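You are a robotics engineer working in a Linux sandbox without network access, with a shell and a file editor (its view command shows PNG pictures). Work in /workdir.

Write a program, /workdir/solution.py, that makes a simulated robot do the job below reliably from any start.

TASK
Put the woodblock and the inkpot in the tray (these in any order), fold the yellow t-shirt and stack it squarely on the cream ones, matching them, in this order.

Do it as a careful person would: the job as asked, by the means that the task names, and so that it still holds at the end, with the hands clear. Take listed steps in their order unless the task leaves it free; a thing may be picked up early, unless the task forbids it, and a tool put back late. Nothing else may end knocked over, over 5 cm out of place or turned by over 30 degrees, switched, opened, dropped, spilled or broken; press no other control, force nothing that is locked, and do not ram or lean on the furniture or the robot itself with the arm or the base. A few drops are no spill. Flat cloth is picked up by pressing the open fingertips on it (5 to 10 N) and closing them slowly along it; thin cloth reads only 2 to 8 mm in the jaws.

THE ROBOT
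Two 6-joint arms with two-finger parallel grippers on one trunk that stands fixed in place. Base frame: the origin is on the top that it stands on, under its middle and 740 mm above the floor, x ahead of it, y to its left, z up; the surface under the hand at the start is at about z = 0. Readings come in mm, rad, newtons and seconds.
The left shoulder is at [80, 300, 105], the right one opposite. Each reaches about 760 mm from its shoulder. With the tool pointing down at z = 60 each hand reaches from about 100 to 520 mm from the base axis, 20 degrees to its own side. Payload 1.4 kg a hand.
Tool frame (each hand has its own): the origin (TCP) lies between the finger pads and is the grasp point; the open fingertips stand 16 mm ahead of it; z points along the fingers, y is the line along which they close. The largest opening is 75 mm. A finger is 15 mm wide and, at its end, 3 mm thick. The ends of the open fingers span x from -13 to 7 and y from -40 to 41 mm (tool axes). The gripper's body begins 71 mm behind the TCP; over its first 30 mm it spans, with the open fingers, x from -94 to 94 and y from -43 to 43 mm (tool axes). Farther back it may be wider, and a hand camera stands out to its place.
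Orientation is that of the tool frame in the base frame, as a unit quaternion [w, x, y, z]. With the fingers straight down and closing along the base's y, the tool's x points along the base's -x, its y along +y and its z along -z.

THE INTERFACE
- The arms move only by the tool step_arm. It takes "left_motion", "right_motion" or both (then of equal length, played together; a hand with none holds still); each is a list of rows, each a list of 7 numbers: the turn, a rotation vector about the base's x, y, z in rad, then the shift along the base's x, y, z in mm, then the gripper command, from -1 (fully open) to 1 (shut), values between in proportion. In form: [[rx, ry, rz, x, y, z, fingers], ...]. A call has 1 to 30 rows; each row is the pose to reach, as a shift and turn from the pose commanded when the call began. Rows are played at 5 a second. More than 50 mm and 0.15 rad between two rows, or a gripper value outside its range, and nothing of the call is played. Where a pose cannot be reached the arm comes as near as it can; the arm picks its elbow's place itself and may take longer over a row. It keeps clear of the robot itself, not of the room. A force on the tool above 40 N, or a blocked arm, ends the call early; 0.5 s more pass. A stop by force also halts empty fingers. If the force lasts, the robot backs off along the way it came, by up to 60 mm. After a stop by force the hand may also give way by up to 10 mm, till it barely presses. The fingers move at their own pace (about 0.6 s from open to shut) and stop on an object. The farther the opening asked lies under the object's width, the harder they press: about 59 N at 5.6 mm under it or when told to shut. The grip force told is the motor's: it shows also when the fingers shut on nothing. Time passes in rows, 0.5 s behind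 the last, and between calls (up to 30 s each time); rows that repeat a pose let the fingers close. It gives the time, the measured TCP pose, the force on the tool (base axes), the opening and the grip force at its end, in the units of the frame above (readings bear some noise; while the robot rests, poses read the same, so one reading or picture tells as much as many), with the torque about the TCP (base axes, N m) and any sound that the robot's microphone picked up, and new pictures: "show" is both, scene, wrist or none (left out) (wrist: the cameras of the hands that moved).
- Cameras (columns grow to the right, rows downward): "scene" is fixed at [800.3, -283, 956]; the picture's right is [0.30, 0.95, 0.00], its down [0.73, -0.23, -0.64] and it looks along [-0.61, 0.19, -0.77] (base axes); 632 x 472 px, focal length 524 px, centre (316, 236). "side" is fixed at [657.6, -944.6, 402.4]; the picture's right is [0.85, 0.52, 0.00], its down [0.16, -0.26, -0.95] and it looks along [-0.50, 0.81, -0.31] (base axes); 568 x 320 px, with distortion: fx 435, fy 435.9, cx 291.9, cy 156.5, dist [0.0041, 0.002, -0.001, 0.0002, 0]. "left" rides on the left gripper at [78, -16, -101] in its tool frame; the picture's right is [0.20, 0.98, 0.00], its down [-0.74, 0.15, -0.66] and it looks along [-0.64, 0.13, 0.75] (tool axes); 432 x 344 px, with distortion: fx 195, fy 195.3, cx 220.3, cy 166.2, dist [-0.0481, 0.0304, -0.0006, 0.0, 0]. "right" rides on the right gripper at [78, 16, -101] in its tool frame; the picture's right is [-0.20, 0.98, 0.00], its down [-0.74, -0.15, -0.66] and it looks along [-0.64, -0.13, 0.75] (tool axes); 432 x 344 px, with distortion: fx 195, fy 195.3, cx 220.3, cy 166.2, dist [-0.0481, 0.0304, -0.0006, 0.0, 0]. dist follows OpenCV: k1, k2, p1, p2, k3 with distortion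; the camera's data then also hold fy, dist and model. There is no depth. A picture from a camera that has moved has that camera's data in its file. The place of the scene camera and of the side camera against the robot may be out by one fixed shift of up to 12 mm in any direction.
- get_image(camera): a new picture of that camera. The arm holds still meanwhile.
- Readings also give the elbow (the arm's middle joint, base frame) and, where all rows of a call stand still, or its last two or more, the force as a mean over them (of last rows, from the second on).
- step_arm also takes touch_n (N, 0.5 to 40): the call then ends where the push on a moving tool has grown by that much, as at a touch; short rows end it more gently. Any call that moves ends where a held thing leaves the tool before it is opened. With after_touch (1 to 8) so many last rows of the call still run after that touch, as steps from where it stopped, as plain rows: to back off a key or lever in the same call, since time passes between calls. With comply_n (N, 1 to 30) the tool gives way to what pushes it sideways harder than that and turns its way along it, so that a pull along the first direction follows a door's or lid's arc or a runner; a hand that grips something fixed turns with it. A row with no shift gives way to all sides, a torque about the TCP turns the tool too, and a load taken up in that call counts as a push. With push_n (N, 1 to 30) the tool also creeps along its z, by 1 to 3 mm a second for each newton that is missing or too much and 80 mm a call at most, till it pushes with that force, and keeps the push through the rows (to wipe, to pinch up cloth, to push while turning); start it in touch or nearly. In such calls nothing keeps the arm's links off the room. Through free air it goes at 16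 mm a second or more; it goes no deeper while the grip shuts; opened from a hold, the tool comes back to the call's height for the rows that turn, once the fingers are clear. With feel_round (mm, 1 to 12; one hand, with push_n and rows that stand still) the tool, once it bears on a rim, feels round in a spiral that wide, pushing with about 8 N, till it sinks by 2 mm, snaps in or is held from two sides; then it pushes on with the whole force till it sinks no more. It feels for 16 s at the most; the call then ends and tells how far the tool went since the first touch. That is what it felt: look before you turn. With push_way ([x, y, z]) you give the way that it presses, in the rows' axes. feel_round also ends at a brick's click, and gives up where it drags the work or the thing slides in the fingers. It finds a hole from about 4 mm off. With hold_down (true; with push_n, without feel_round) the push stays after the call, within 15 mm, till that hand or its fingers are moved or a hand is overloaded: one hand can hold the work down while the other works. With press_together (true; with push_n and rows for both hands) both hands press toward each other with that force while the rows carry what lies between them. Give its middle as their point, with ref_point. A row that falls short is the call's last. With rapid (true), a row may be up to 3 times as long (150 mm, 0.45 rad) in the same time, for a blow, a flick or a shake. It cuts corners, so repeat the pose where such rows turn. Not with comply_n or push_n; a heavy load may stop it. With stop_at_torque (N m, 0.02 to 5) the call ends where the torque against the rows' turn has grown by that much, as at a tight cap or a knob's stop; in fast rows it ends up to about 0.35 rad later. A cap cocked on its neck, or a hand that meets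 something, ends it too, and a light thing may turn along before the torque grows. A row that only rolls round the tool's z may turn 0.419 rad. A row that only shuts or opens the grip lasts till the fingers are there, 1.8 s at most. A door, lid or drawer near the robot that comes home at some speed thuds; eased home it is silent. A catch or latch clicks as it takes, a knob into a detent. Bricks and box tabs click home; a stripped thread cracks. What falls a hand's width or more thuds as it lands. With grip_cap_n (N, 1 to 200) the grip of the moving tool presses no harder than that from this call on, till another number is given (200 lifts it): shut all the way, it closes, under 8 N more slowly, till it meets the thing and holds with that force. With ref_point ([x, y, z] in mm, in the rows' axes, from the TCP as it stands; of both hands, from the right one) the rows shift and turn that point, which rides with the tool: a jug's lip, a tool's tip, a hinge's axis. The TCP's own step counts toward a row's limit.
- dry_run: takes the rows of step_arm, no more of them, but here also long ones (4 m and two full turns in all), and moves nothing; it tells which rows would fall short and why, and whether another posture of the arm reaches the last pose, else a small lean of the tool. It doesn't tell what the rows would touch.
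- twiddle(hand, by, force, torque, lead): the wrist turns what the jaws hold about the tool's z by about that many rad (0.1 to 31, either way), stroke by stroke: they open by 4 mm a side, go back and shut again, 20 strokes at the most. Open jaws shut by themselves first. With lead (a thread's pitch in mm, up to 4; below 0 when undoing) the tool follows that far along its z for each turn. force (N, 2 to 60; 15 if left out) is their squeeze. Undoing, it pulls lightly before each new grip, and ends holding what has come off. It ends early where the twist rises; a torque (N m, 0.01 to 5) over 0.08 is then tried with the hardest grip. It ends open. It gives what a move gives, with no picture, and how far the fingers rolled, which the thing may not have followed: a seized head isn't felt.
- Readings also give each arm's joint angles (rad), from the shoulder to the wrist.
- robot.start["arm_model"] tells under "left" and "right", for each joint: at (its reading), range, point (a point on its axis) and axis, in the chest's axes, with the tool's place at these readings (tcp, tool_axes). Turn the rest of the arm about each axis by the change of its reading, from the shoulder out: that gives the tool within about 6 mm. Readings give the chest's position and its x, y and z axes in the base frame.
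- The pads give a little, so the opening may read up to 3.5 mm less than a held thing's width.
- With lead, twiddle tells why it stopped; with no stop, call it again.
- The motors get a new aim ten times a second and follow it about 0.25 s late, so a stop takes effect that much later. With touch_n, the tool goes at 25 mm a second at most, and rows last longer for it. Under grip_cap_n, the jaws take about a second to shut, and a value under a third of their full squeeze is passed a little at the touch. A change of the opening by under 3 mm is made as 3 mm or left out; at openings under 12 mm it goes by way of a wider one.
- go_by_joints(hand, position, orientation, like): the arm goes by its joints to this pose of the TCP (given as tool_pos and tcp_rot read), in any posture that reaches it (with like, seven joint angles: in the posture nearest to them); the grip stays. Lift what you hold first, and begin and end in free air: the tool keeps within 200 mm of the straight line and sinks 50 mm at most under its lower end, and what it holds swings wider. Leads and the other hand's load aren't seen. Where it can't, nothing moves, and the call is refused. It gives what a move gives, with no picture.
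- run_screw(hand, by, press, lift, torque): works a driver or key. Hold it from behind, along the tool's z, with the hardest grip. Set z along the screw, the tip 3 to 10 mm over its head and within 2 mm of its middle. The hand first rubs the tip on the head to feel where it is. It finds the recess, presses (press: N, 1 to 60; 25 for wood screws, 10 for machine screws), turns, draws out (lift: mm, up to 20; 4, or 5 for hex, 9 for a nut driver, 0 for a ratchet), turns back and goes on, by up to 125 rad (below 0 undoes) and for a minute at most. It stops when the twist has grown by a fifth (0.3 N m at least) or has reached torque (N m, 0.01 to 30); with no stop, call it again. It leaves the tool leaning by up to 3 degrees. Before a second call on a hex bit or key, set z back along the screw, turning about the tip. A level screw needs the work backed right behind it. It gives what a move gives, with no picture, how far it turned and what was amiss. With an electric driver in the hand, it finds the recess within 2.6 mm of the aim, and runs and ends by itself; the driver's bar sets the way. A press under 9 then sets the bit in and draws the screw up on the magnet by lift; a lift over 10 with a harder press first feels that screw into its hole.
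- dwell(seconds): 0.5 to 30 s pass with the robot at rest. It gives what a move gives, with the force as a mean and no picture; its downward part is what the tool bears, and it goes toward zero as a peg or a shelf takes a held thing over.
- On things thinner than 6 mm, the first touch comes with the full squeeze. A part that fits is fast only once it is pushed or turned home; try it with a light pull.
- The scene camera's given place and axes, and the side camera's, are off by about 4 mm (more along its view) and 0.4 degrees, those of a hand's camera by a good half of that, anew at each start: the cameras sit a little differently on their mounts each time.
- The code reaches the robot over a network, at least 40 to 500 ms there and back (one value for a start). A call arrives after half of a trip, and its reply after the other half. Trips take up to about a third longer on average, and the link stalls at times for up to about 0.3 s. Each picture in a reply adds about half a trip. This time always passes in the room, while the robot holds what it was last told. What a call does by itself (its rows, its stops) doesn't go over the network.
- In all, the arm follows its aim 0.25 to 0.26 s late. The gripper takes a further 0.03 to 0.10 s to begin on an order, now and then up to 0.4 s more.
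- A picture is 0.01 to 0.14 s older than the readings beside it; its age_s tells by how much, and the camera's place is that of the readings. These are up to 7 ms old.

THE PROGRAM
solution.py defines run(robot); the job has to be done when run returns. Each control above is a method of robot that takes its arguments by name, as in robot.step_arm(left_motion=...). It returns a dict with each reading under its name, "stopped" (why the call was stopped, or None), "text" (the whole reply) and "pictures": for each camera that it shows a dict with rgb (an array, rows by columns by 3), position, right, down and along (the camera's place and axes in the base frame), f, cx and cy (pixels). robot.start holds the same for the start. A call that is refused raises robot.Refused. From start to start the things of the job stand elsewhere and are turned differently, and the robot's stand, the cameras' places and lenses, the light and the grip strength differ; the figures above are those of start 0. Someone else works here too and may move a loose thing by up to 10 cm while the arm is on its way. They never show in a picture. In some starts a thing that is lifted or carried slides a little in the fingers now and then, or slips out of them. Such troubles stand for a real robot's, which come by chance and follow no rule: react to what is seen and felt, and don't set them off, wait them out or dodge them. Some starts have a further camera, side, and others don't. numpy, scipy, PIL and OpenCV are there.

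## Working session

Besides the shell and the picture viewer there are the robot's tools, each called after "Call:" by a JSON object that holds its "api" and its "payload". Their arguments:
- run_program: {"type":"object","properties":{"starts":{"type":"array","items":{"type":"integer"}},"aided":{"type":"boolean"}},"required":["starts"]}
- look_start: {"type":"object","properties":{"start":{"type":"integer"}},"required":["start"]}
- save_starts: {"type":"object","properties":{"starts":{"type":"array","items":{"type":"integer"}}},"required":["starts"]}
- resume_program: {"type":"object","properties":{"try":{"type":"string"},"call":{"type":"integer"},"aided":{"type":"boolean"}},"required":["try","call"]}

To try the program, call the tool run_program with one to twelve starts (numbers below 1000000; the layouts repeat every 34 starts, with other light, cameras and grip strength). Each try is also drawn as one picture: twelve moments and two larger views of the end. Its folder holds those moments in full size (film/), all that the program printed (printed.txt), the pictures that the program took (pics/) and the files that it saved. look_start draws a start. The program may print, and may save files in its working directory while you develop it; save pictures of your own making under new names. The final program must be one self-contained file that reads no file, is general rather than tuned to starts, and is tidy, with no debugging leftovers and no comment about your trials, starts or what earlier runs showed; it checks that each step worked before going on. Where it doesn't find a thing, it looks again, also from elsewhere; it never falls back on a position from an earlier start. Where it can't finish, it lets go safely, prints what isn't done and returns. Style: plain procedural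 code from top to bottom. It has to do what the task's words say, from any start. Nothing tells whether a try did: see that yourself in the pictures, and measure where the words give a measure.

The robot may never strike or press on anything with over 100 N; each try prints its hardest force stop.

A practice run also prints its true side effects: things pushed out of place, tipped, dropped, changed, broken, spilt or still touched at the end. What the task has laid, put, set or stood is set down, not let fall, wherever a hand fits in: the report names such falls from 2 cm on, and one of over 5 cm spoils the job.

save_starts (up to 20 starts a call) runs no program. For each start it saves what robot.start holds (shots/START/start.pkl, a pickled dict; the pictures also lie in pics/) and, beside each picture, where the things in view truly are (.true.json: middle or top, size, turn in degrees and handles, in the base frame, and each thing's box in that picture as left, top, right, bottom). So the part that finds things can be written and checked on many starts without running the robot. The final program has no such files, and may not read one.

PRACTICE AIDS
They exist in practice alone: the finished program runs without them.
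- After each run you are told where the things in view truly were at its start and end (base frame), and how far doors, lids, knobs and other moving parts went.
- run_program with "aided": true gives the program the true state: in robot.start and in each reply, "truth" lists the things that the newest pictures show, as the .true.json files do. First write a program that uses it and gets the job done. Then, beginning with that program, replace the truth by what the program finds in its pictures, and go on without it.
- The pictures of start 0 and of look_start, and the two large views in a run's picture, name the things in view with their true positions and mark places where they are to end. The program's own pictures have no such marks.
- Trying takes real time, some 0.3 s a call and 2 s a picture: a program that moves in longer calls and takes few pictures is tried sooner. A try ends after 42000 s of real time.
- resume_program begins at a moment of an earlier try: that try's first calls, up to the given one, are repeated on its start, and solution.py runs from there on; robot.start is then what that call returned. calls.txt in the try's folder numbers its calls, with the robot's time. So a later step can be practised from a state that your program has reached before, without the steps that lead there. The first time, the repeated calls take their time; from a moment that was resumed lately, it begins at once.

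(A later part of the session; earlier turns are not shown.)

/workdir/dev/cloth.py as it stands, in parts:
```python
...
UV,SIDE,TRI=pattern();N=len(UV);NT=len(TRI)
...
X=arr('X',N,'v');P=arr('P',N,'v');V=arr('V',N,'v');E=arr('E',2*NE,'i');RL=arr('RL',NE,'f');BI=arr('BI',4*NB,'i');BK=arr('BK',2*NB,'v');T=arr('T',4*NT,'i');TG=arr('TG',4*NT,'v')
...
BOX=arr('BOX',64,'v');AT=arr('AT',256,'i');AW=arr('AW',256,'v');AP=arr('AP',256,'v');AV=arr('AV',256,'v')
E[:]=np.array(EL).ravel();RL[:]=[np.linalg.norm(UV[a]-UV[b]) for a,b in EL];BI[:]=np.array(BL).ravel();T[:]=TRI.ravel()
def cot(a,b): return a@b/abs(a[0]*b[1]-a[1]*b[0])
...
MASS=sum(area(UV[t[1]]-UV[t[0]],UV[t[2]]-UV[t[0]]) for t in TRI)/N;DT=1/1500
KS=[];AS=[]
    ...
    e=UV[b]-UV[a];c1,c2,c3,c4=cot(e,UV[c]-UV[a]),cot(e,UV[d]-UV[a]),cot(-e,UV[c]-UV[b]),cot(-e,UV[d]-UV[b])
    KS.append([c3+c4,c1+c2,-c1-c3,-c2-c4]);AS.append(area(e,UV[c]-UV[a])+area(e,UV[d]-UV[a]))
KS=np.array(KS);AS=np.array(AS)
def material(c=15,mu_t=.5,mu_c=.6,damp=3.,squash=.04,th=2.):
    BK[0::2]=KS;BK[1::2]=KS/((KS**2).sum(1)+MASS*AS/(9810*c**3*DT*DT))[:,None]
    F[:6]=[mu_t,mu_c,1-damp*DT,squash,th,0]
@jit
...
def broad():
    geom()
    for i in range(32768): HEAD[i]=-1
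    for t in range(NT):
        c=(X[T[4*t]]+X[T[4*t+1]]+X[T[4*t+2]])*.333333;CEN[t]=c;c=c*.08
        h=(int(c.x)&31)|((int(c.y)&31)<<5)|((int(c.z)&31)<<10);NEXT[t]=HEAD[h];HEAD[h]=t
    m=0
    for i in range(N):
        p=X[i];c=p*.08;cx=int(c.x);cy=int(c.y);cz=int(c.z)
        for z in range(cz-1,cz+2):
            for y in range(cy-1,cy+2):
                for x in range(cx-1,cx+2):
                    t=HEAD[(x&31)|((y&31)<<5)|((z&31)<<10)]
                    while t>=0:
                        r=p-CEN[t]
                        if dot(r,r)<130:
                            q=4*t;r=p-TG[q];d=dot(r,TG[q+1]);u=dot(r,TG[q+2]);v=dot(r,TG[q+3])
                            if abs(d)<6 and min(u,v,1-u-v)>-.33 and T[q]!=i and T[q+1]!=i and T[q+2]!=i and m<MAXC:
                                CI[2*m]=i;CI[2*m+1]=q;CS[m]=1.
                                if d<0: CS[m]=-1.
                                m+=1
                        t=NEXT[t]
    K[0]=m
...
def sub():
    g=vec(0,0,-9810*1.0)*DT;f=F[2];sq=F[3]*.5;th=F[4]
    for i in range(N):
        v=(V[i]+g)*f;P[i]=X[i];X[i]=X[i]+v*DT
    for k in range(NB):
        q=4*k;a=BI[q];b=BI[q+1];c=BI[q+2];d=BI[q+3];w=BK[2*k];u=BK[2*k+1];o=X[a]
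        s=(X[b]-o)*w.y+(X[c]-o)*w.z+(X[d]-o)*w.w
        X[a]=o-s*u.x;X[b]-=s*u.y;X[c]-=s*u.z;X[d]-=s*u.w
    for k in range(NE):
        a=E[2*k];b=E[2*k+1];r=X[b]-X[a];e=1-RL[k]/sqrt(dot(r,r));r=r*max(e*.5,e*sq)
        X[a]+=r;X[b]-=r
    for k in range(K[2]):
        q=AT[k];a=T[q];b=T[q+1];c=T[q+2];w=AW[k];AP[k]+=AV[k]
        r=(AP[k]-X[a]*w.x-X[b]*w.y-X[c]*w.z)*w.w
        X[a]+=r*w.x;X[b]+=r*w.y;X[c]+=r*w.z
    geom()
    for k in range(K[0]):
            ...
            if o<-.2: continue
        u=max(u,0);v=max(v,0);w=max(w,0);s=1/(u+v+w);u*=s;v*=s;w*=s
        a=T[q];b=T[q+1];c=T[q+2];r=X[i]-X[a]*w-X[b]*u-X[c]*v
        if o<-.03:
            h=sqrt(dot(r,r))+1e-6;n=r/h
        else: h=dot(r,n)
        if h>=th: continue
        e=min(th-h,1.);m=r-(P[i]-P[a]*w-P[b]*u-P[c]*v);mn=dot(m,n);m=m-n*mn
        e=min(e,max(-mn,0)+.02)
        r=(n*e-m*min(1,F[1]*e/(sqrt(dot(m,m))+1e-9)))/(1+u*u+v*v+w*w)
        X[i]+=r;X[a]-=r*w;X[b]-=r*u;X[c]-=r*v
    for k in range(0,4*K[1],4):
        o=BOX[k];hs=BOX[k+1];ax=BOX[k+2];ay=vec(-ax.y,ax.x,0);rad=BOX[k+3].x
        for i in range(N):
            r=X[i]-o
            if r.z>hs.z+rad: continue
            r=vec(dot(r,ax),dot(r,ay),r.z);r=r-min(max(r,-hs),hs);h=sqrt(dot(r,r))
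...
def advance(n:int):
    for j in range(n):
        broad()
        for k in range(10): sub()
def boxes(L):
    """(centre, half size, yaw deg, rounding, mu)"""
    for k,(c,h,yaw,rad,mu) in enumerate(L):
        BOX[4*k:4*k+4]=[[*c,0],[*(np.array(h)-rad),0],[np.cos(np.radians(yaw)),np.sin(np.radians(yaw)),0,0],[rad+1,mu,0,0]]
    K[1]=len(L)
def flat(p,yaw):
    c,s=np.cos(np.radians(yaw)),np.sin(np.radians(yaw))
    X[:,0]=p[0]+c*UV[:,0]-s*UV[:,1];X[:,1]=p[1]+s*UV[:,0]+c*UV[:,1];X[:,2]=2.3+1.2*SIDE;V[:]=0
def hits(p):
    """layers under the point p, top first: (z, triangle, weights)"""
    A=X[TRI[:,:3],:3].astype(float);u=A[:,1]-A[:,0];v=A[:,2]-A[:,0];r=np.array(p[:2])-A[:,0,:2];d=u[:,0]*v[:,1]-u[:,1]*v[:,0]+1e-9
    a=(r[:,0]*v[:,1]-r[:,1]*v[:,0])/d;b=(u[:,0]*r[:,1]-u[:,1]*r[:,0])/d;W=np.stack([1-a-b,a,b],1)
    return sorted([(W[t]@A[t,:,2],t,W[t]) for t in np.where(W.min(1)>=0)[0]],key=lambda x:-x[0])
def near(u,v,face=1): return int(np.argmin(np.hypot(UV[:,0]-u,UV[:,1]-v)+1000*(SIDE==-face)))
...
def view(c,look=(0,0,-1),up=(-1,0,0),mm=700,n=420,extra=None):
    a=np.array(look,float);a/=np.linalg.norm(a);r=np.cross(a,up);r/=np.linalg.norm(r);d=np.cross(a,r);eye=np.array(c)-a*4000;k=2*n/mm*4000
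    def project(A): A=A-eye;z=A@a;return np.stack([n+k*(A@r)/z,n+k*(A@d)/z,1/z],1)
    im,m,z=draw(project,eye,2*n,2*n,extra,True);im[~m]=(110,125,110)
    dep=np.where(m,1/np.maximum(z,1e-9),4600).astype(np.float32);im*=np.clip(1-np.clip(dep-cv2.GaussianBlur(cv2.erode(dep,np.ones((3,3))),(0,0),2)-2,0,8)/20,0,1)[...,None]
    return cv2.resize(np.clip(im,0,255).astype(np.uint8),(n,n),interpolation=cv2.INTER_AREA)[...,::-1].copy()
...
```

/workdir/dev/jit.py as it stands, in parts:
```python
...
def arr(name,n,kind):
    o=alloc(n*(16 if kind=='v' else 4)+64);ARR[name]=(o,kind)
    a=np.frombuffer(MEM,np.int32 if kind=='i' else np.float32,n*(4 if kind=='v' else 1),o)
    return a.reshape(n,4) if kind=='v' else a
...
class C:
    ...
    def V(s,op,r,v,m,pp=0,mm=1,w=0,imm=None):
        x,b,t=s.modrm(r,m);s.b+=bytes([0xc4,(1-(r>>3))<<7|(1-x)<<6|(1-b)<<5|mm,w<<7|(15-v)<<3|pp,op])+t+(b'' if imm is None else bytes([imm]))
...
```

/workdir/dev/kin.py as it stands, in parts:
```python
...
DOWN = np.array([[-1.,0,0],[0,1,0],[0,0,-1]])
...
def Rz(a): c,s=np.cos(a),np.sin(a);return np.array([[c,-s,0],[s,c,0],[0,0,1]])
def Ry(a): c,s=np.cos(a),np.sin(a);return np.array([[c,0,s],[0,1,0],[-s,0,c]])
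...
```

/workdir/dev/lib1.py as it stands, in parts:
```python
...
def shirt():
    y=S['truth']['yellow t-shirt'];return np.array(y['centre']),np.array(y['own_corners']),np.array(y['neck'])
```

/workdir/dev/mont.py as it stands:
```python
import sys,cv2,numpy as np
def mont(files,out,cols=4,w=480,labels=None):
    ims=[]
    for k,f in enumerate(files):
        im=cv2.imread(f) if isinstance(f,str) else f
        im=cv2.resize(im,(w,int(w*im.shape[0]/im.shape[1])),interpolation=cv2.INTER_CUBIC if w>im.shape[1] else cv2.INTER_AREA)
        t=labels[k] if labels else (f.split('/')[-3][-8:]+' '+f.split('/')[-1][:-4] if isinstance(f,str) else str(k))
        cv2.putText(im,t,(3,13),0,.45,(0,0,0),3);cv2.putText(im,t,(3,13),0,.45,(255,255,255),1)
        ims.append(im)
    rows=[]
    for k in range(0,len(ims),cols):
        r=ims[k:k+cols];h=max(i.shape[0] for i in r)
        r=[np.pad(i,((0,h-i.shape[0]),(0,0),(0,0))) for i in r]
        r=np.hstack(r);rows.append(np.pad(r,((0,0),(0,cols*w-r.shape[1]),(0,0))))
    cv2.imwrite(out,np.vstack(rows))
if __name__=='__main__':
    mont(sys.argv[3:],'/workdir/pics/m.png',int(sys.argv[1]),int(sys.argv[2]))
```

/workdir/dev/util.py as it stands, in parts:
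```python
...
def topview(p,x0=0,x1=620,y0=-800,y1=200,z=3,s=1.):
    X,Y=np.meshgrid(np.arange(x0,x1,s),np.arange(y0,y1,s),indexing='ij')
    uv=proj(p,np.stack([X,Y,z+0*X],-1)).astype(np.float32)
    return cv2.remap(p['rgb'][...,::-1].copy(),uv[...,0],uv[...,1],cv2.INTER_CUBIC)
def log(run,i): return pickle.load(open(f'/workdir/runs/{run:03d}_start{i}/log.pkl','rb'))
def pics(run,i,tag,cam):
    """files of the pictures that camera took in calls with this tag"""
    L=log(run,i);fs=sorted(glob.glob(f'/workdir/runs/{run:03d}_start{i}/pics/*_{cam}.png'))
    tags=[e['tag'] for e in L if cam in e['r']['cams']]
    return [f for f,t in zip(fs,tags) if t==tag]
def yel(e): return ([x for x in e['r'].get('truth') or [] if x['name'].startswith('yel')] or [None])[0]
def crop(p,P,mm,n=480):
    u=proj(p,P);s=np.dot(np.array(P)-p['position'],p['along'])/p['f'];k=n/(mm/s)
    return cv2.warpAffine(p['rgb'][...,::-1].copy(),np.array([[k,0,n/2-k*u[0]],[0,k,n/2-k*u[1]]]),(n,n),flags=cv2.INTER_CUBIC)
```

View /workdir/pics/m.png

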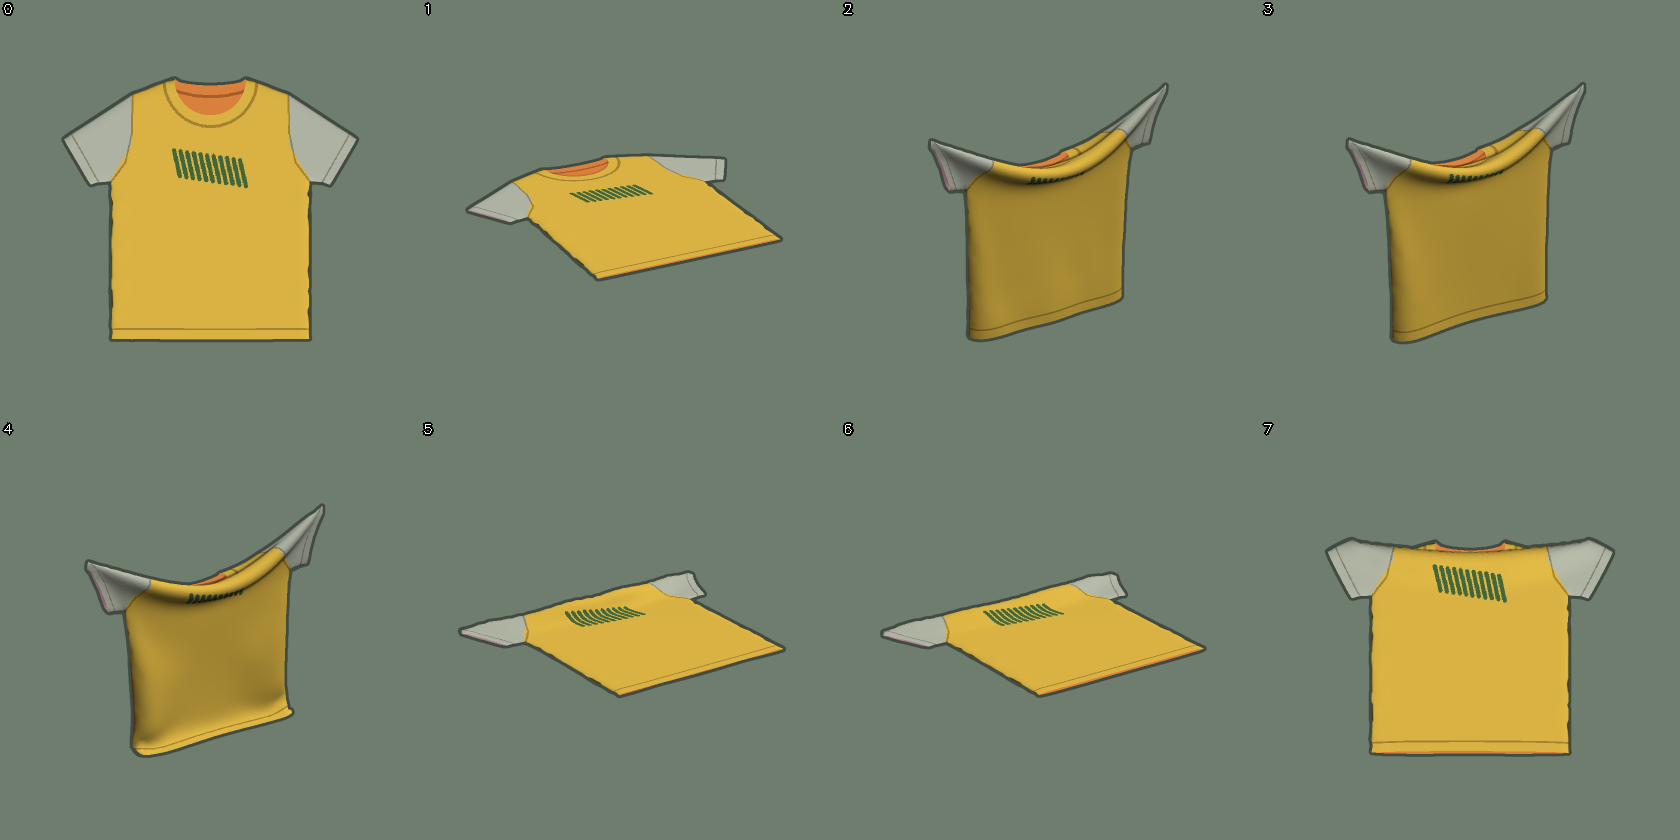

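```bash
cd /workdir/dev; python3 - <<'E'
s=open('cloth.py').read()
s=s.replace("""        q=4*k;a=BI[q];b=BI[q+1];c=BI[q+2];d=BI[q+3];w=BK[2*k];u=BK[2*k+1];o=X[a]
        s=(X[b]-o)*w.y+(X[c]-o)*w.z+(X[d]-o)*w.w
        X[a]=o-s*u.x;X[b]-=s*u.y;X[c]-=s*u.z;X[d]-=s*u.w
""","""        q=4*k;a=BI[q];b=BI[q+1];c=BI[q+2];d=BI[q+3];w=BK[k];o=X[a]
        e=X[b]-o;u=cross(e,X[c]-o);v=cross(X[d]-o,e);s=1/sqrt(vec(dot(u,u),dot(v,v),dot(e,e),1)+1e-4);u=u*s.x;v=v*s.y
        h=sqrt(max(dot(u,v)*.5+.5,1e-4));h=min(max(dot(cross(u,v),e)*s.z/(2*h*(1+h)),-1),1);h=h*(4-.86*h*h)
        u=u*(h*w.z);v=v*(h*w.w)
        X[c]+=u;X[d]+=v;r=u*w.x+v*w.y;X[b]-=r;X[a]=o-u-v+r
""")
s=s.replace("""    KS.append([c3+c4,c1+c2,-c1-c3,-c2-c4]);""","""    KS.append([c1/(c1+c3),c2/(c2+c4),(c1+c3)/np.sqrt(e@e),(c2+c4)/np.sqrt(e@e),e@e]);""")
s=s.replace("""    BK[0::2]=KS;BK[1::2]=KS/((KS**2).sum(1)+MASS*AS/(9810*c**3*DT*DT))[:,None]
""","""    p,q,a,b,ee=KS.T;den=a*a+b*b+(a*p+b*q)**2+(a*(1-p)+b*(1-q))**2+MASS*AS/ee/(9810*c**3*DT*DT)
    BK[:NB]=np.stack([p,q,a/den,b/den],1)
""")
s=s.replace("squash=.04","squash=.3")
open('cloth.py','w').write(s)
E
cat > lab.py <<'E'
"""strategy bench: two point-like hands on the local shirt"""
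from cloth import *
import cloth
from mont import mont
from scipy.spatial.transform import Rotation as Rot
from kin import *
A3=lambda *a:np.array(a,float)
def tool(yaw,tilt=0): return Rz(np.radians(yaw))@Ry(-np.radians(tilt))@DOWN
HANDS={h:dict(p=A3(0,0,900),R=DOWN,at=[]) for h in 'lr'};IMS=[];LAB=[];EXTRA=[None]
def boxtris(c,h,yaw,col):
    v=np.array([[x,y,z] for x in(-1,1) for y in(-1,1) for z in(-1,1)])*h@Rz(np.radians(yaw)).T+c
    f=[(1,3,7,5,1),(0,1,3,2,.7),(4,5,7,6,.8),(0,1,5,4,.6),(2,3,7,6,.75)]
    return np.array([v[[q[0],q[k],q[k+1]]] for q in f for k in(1,2)]),np.array([np.array(col)*q[4] for q in f for k in(1,2)])
def world(front=530,pile=(380,30,0)):
    B=[((front-1000,0,-50),(1000,2000,50),0,6,F[0]),((pile[0],pile[1],22),(114,94,26),pile[2],8,F[1])]
    boxes(B);t=[boxtris(B[0][0],B[0][1],0,(120,150,125)),boxtris(B[1][0],B[1][1],B[1][3-1],(235,230,220))];EXTRA[0]=(np.vstack([x[0] for x in t]),np.vstack([x[1] for x in t]))
def tick():
    k=0
    for H in HANDS.values():
        for t,w,q,cur in H['at']:
            new=H['p']+H['R']@q;AT[k]=4*t;AW[k]=[*w,1/(w@w)];AP[k,:3]=cur;AV[k,:3]=(new-cur)/50;cur[:]=new;k+=1
    K[2]=k;advance(5)
def wait(s):
    for _ in range(round(s*30)): tick()
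def go(l=None,r=None,v=250,dl=None,dr=None):
    """straight moves; dl, dr: rotation vectors (deg)"""
    G={h:(HANDS[h]['p'].copy(),HANDS[h]['R'],A3(*p),np.radians(d if d is not None else [0,0,0])) for h,p,d in(('l',l,dl),('r',r,dr)) if p is not None}
    n=int(max(np.linalg.norm(g[2]-g[0]) for g in G.values())/v*30)+3;s=0
    ts=np.convolve(np.r_[np.zeros(4),np.arange(1,n+1)/n,np.ones(4)],np.ones(5)/5,'valid')
    for s in ts:
        for h,(p0,R0,p1,d) in G.items(): HANDS[h]['p']=p0+(p1-p0)*s;HANDS[h]['R']=Rot.from_rotvec(d*s).as_matrix()@R0
        tick()
def pinch(l=None,r=None,w=45,layers=99):
    """l, r: (x, y, heading of closing line)"""
    J=[]
    for h,a in(('l',l),('r',r)):
        if a is None: continue
        R=tool(a[2]-90);p=A3(a[0],a[1],0);hs=hits(p);z0=hs[-1][0]-1 if hs else 0;p[2]=z0+16;HANDS[h].update(p=p,R=R,at=[])
        for x in(-6,5):
            for s in(-1,0,1):
                c=p+R@[x,s*w/2,0];hs=hits(c)[:layers];n=len(hs)
                for k,(z,t,wt) in enumerate(hs):
                    cur=A3(c[0],c[1],z);q0=R.T@(cur-p);m=n-1-k
                    q1=A3(x,s*(1.6+2.2*m),16-1.5-2*m) if s else A3(x,0,16-w/2+1-2.2*m)
                    HANDS[h]['at'].append([t,wt,q0.copy(),cur]);J.append((HANDS[h]['at'][-1],q0,q1,A3(x,s*w/2,16-1.2-2.1*m),s))
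    for u in np.arange(1,7)/6:
        for a,q0,q1,qp,s in J: a[2][:]=q0+(qp-q0)*u
        tick()
    for u in np.arange(1,25)/24:
        for a,q0,q1,qp,s in J: a[2][:]=qp+(q1-qp)*(u if s else np.sqrt(1-(1-u)**2))
        tick()
def let(hs='lr'):
    for h in hs: HANDS[h]['at']=[]
    wait(.8)
def shot(tag,kind='t',mm=650):
    c=(X[:,:3].min(0)+X[:,:3].max(0))/2
    for k in kind: IMS.append(view(c,*{'t':((0,0,-1),(-1,0,0)),'o':((-1,.6,-.55),(0,0,1)),'b':((1,-.5,-.4),(0,0,1)),'x':((-1,0,-.12),(0,0,1)),'y':((0,1,-.12),(0,0,1)),'n':((1,0,-.12),(0,0,1))}[k],mm=mm,n=320,extra=EXTRA[0]));LAB.append(tag)
def done(cols=6,out='/workdir/pics/m.png'): mont(IMS,out,cols,320,LAB)
def at(u,v): return X[near(u,v),:3].astype(float)
def save(f): np.save(f,X)
def load(f): X[:]=np.load(f);V[:]=0
E
cat > t1.py <<'E'
from lab import *
material(15,.5,.6);world(530,(380,130,0))
flat((70,-330),0);wait(1);print(X[:,2].max(),np.ptp(X[UV[:,0]>400,1]));shot('flat','o')
pinch((*at(112,222)[:2],20),(*at(112,-222)[:2],-20),w=45)
go((430,-105,450),(430,-555,450),dl=(0,-50,0),dr=(0,-50,0));wait(.7);shot('hang','o')
go((560,-105,430),(560,-555,430));go((560,-105,200),(560,-555,200));go((150,-105,26),(150,-555,26),dl=(0,50,0),dr=(0,50,0));let();shot('B','to');print(X[:,2].max());save('/tmp/B.npy')
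a,b=at(224,135),at(224,-135);print(a,b)
pinch((*a[:2],0),(*b[:2],0));shot('mid','o')
go((a[0]-30,a[1],260),(b[0]-30,b[1],260));wait(.7);shot('midhang','bx')
go((a[0]-120,a[1],240),(b[0]-120,b[1],240));go((a[0]+170,a[1],22),(b[0]+170,b[1],22));let();shot('half','to');save('/tmp/H.npy')
done(5)
E
time python3 t1.py
```

```text
14.8897295 327.09644
24.262869
[ 247.42495728 -200.43074036    6.69700718] [ 248.44244385 -458.10061646    5.96311283]
real	0m19.618s
user	0m19.646s
sys	0m0.126s
```

View /workdir/pics/m.png

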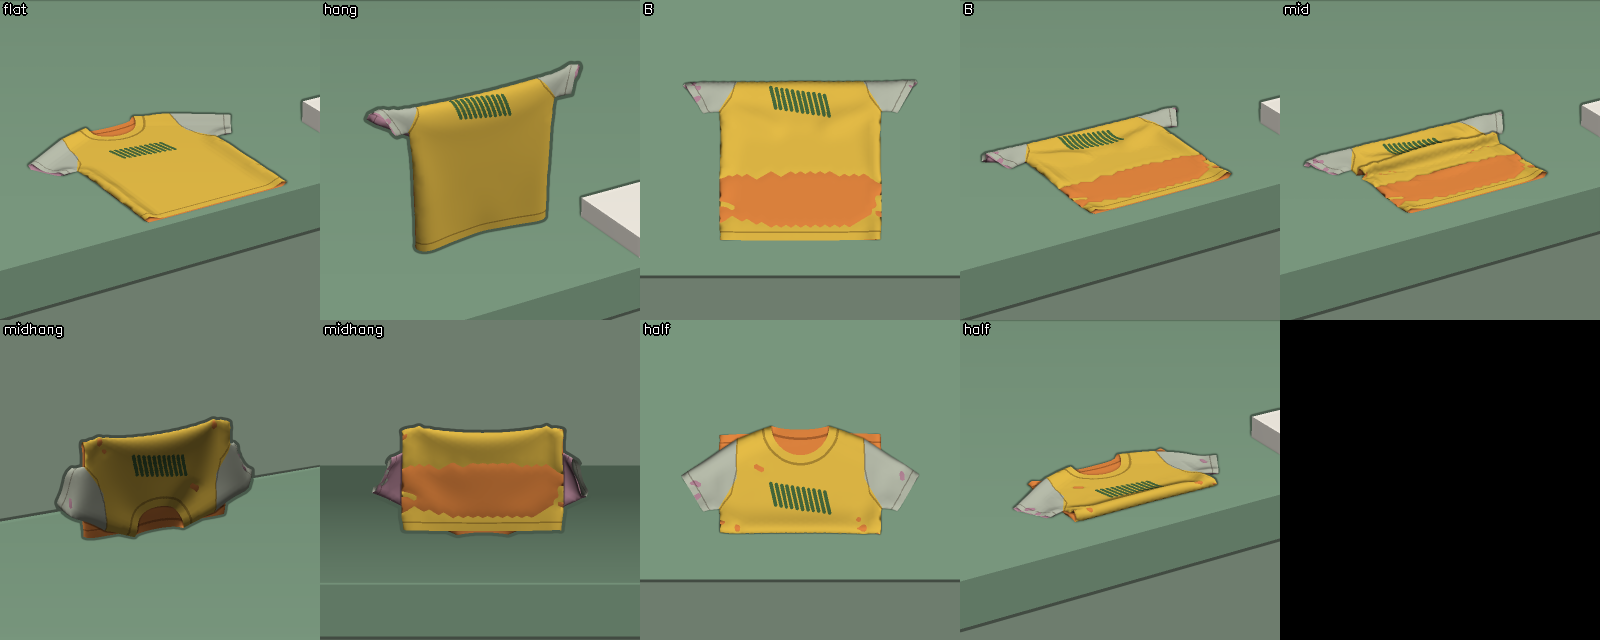

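```bash
cd /workdir/dev; python3 - <<'E'
s=open('cloth.py').read()
s=s.replace("""                                if d<0: CS[m]=-1.
""","""                                r=UVV[i]-UVT[t]
                                if d<0 or r.x*r.x+r.y*r.y<70 and UVV[i].z*UVT[t].z<0: CS[m]=-1.
""")
s=s.replace("E[:]=np.array(EL)","UVV=arr('UVV',N,'v');UVT=arr('UVT',NT,'v');UVV[:,:2]=UV;UVV[:,2]=SIDE;UVT[:,:2]=UV[TRI[:,:3]].mean(1);UVT[:,2]=TRI[:,3]\nE[:]=np.array(EL)")
s=s.replace("e=min(e,max(-mn,0)+.02)","e=min(e,max(-mn,0)+.06)")
open('cloth.py','w').write(s)
s=open('lab.py').read()
s=s.replace("(1000,2000,50),0,6,F[0]","(1000,2000,50),0,15,F[0]")
open('lab.py','w').write(s)
E
python3 t1.py
cat > t2.py <<'E'
from lab import *
import sys
material(15,.5,.6);px,py=380,130;world(530,(px,py,0));load('/tmp/H.npy')
x0,x1=X[:,0].min(),X[:,0].max();yc=at(100,0)[1];print(x0,x1,yc)
pinch((x1-25,yc+92,90),(x0+32,yc+92,90),w=45);shot('pinch','o');d=x1-25-x0-32;xn=px-114+32;xf=xn+d
G=lambda y,z,**k:go((xf,py+y,48+z),(xn,py+y,48+z),**k)
go((x1-25,yc,380),(x0+32,yc,380));G(-90,360);wait(1);shot('hang','xy');print(X[:,2].min())
G(-80,335);G(-94,189+160);shot('a','x')
G(-94+155,189+155);G(-110,185,v=150);wait(.3);shot('turn','xo')
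G(0,100,v=150);shot('b','x');G(85,25,v=150);shot('c','xo');let();shot('end','toxb',400)
print(X[:,:3].min(0)-[px,py,48],X[:,:3].max(0)-[px,py,48])
done(6)
E
time python3 t2.py
```

```text
14.8904915 327.0948
22.35476
[ 247.917099   -200.32850647    6.76361656] [ 248.26654053 -458.0475769     6.60328913]
218.60779 437.9557 -329.180908203125
85.68683
[-119.51303101  -92.2070694   -16.52810669] [106.70788574 119.86077881  52.53543091]
real	0m16.843s
user	0m16.913s
sys	0m0.104s
```

View /workdir/pics/m.png

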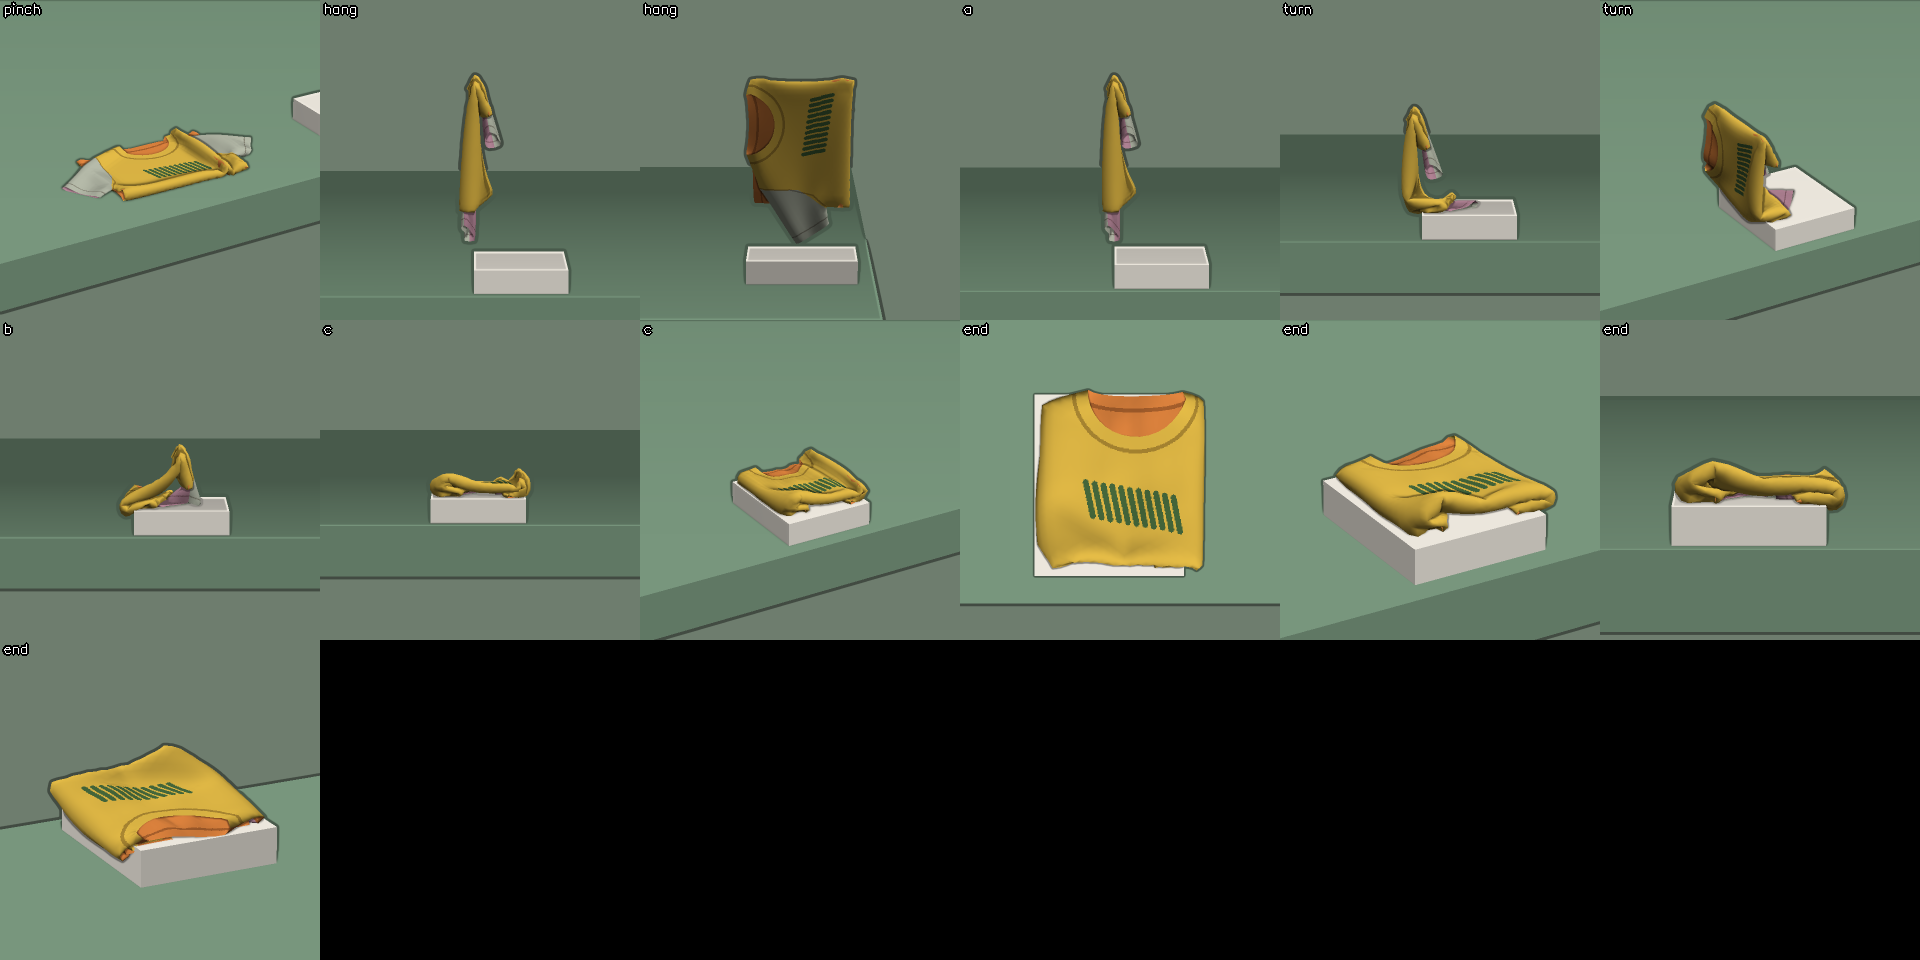

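```bash
cd /workdir
cat > /tmp/a.py <<'E'
import sys;sys.path.insert(0,'/workdir/dev')
from util import *;from mont import mont
ims=[];L=[]
for i in (19,0,22,6,15,17,28,24):
    lg=log(4,i)
    for tag in ('look','letC'):
        f=pics(4,i,tag,'scene');im=topview(load(f[-1]),0,520,-780,0)
        y=yel([e for e in lg if e['tag']==tag][-1])
        for n,p in zip('ABCDN',y['own_corners']+[y['neck']]): c=(int(p[1]+780),int(p[0]));cv2.circle(im,c,4,(0,0,255),-1);cv2.putText(im,n,(c[0]+4,c[1]),0,.6,(255,0,0),2)
        ims.append(im);L.append(f'{i} {tag}')
mont(ims,'/workdir/pics/m.png',4,490,L)
E
python3 /tmp/a.py
```

```text
(no output)
```

View /workdir/pics/m.png

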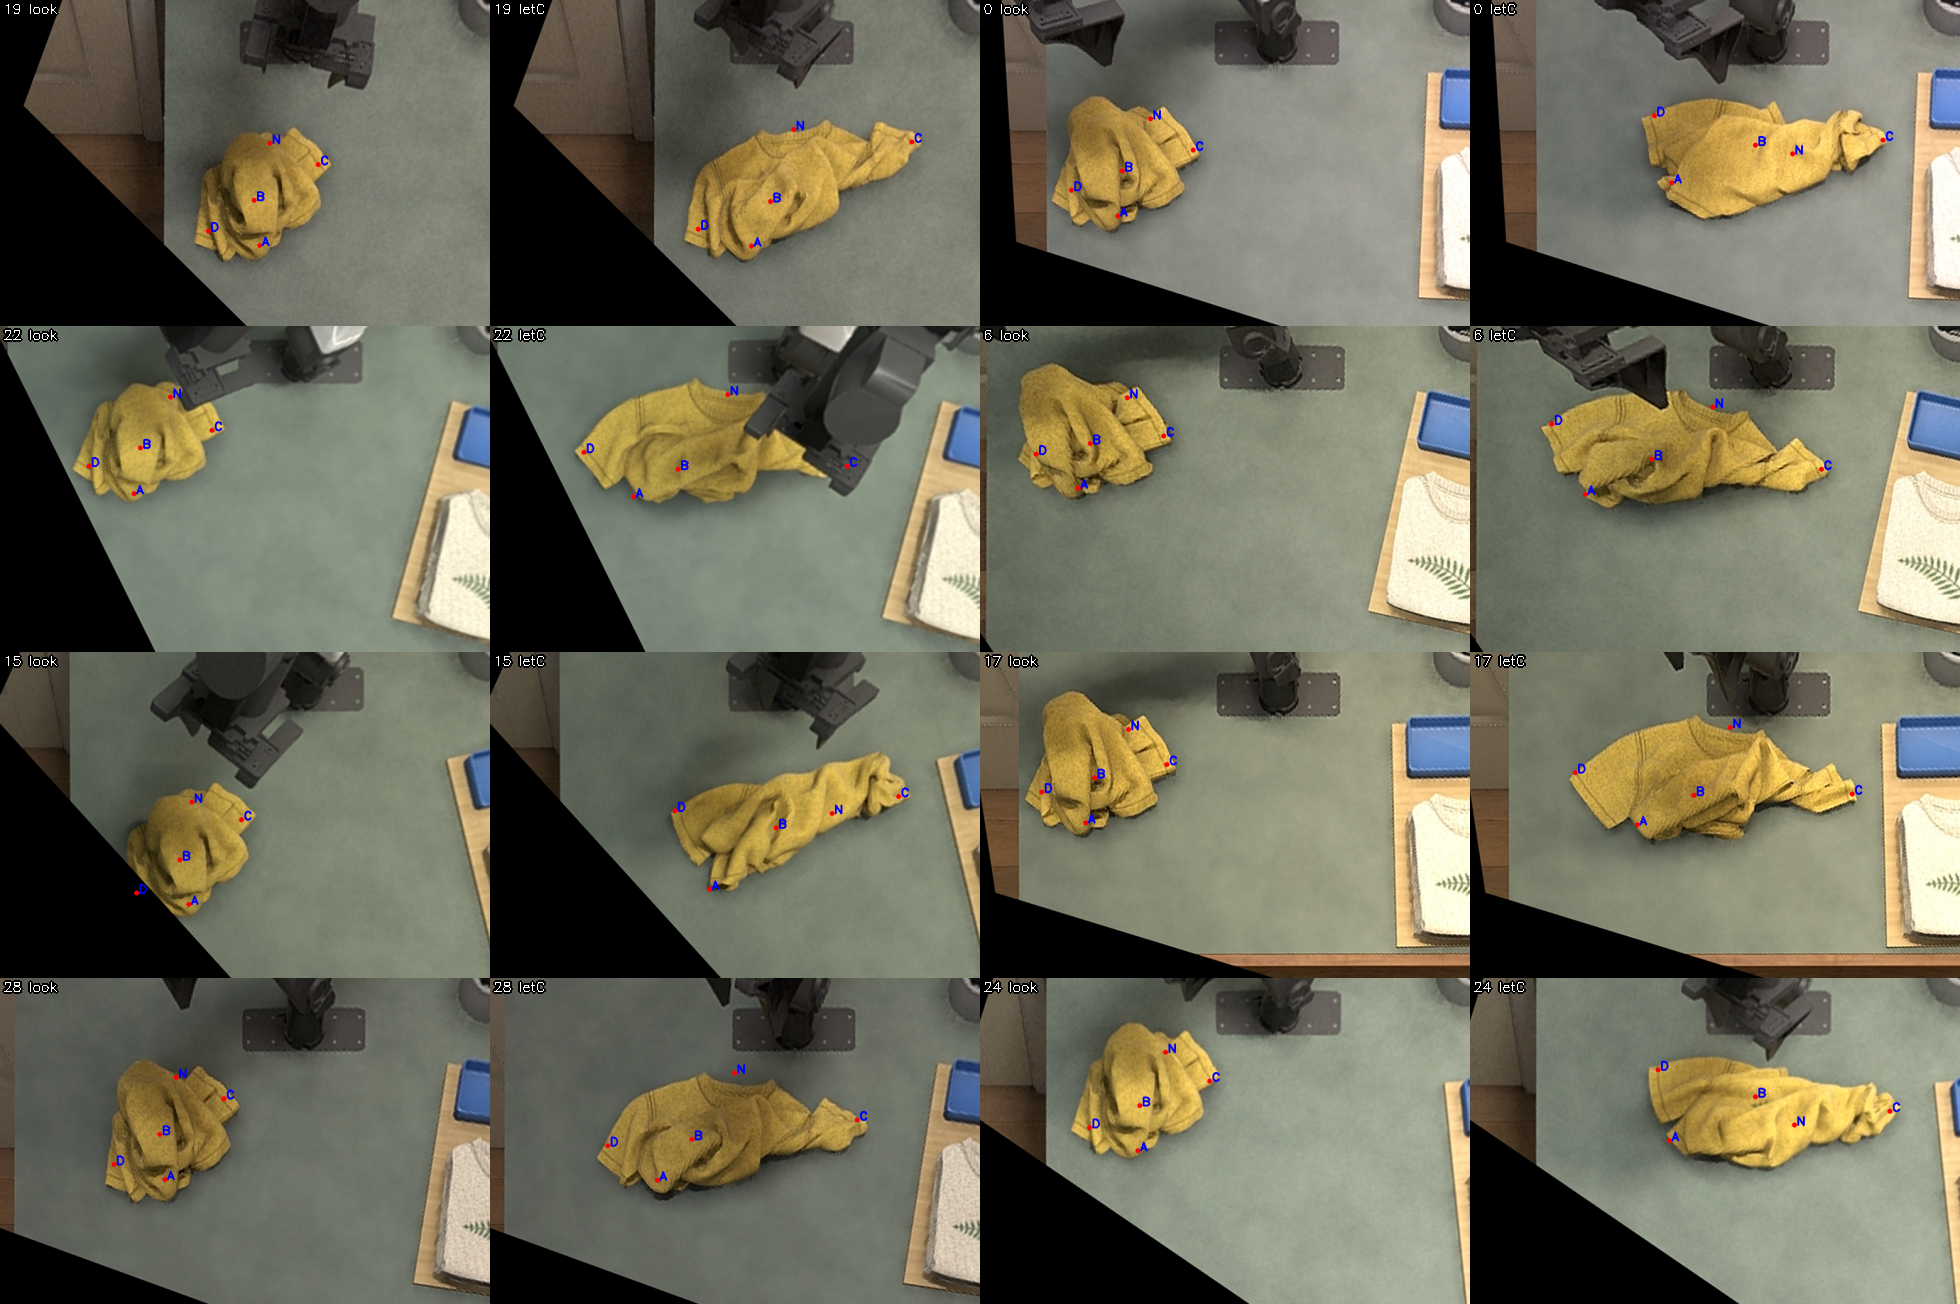

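```bash
cd /workdir; cat > /tmp/a.py <<'E'
import sys;sys.path.insert(0,'/workdir/dev')
from util import *;from mont import mont
ims=[];L=[]
for i in (19,6,17,28):
    lg=log(4,i);y=yel([e for e in lg if e['tag']=='letC'][-1]);P=(np.array(y['own_corners'][2])+y['neck'])/2
    ims.append(crop(load(pics(4,i,'letC','scene')[-1]),P,330));L.append(f'{i} letC')
    ims.append(cv2.imread(pics(4,i,'toCD','left')[-1]));L.append(f'{i} left at C')
    ims.append(cv2.imread(pics(4,i,'toC','right')[-1]));L.append(f'{i} right at C, heap')
    ims.append(cv2.imread(pics(4,i,'stretch','scene')[-1]));L.append(f'{i} stretch')
mont(ims,'/workdir/pics/m.png',4,490,L)
E
python3 /tmp/a.py
```

```text
(no output)
```

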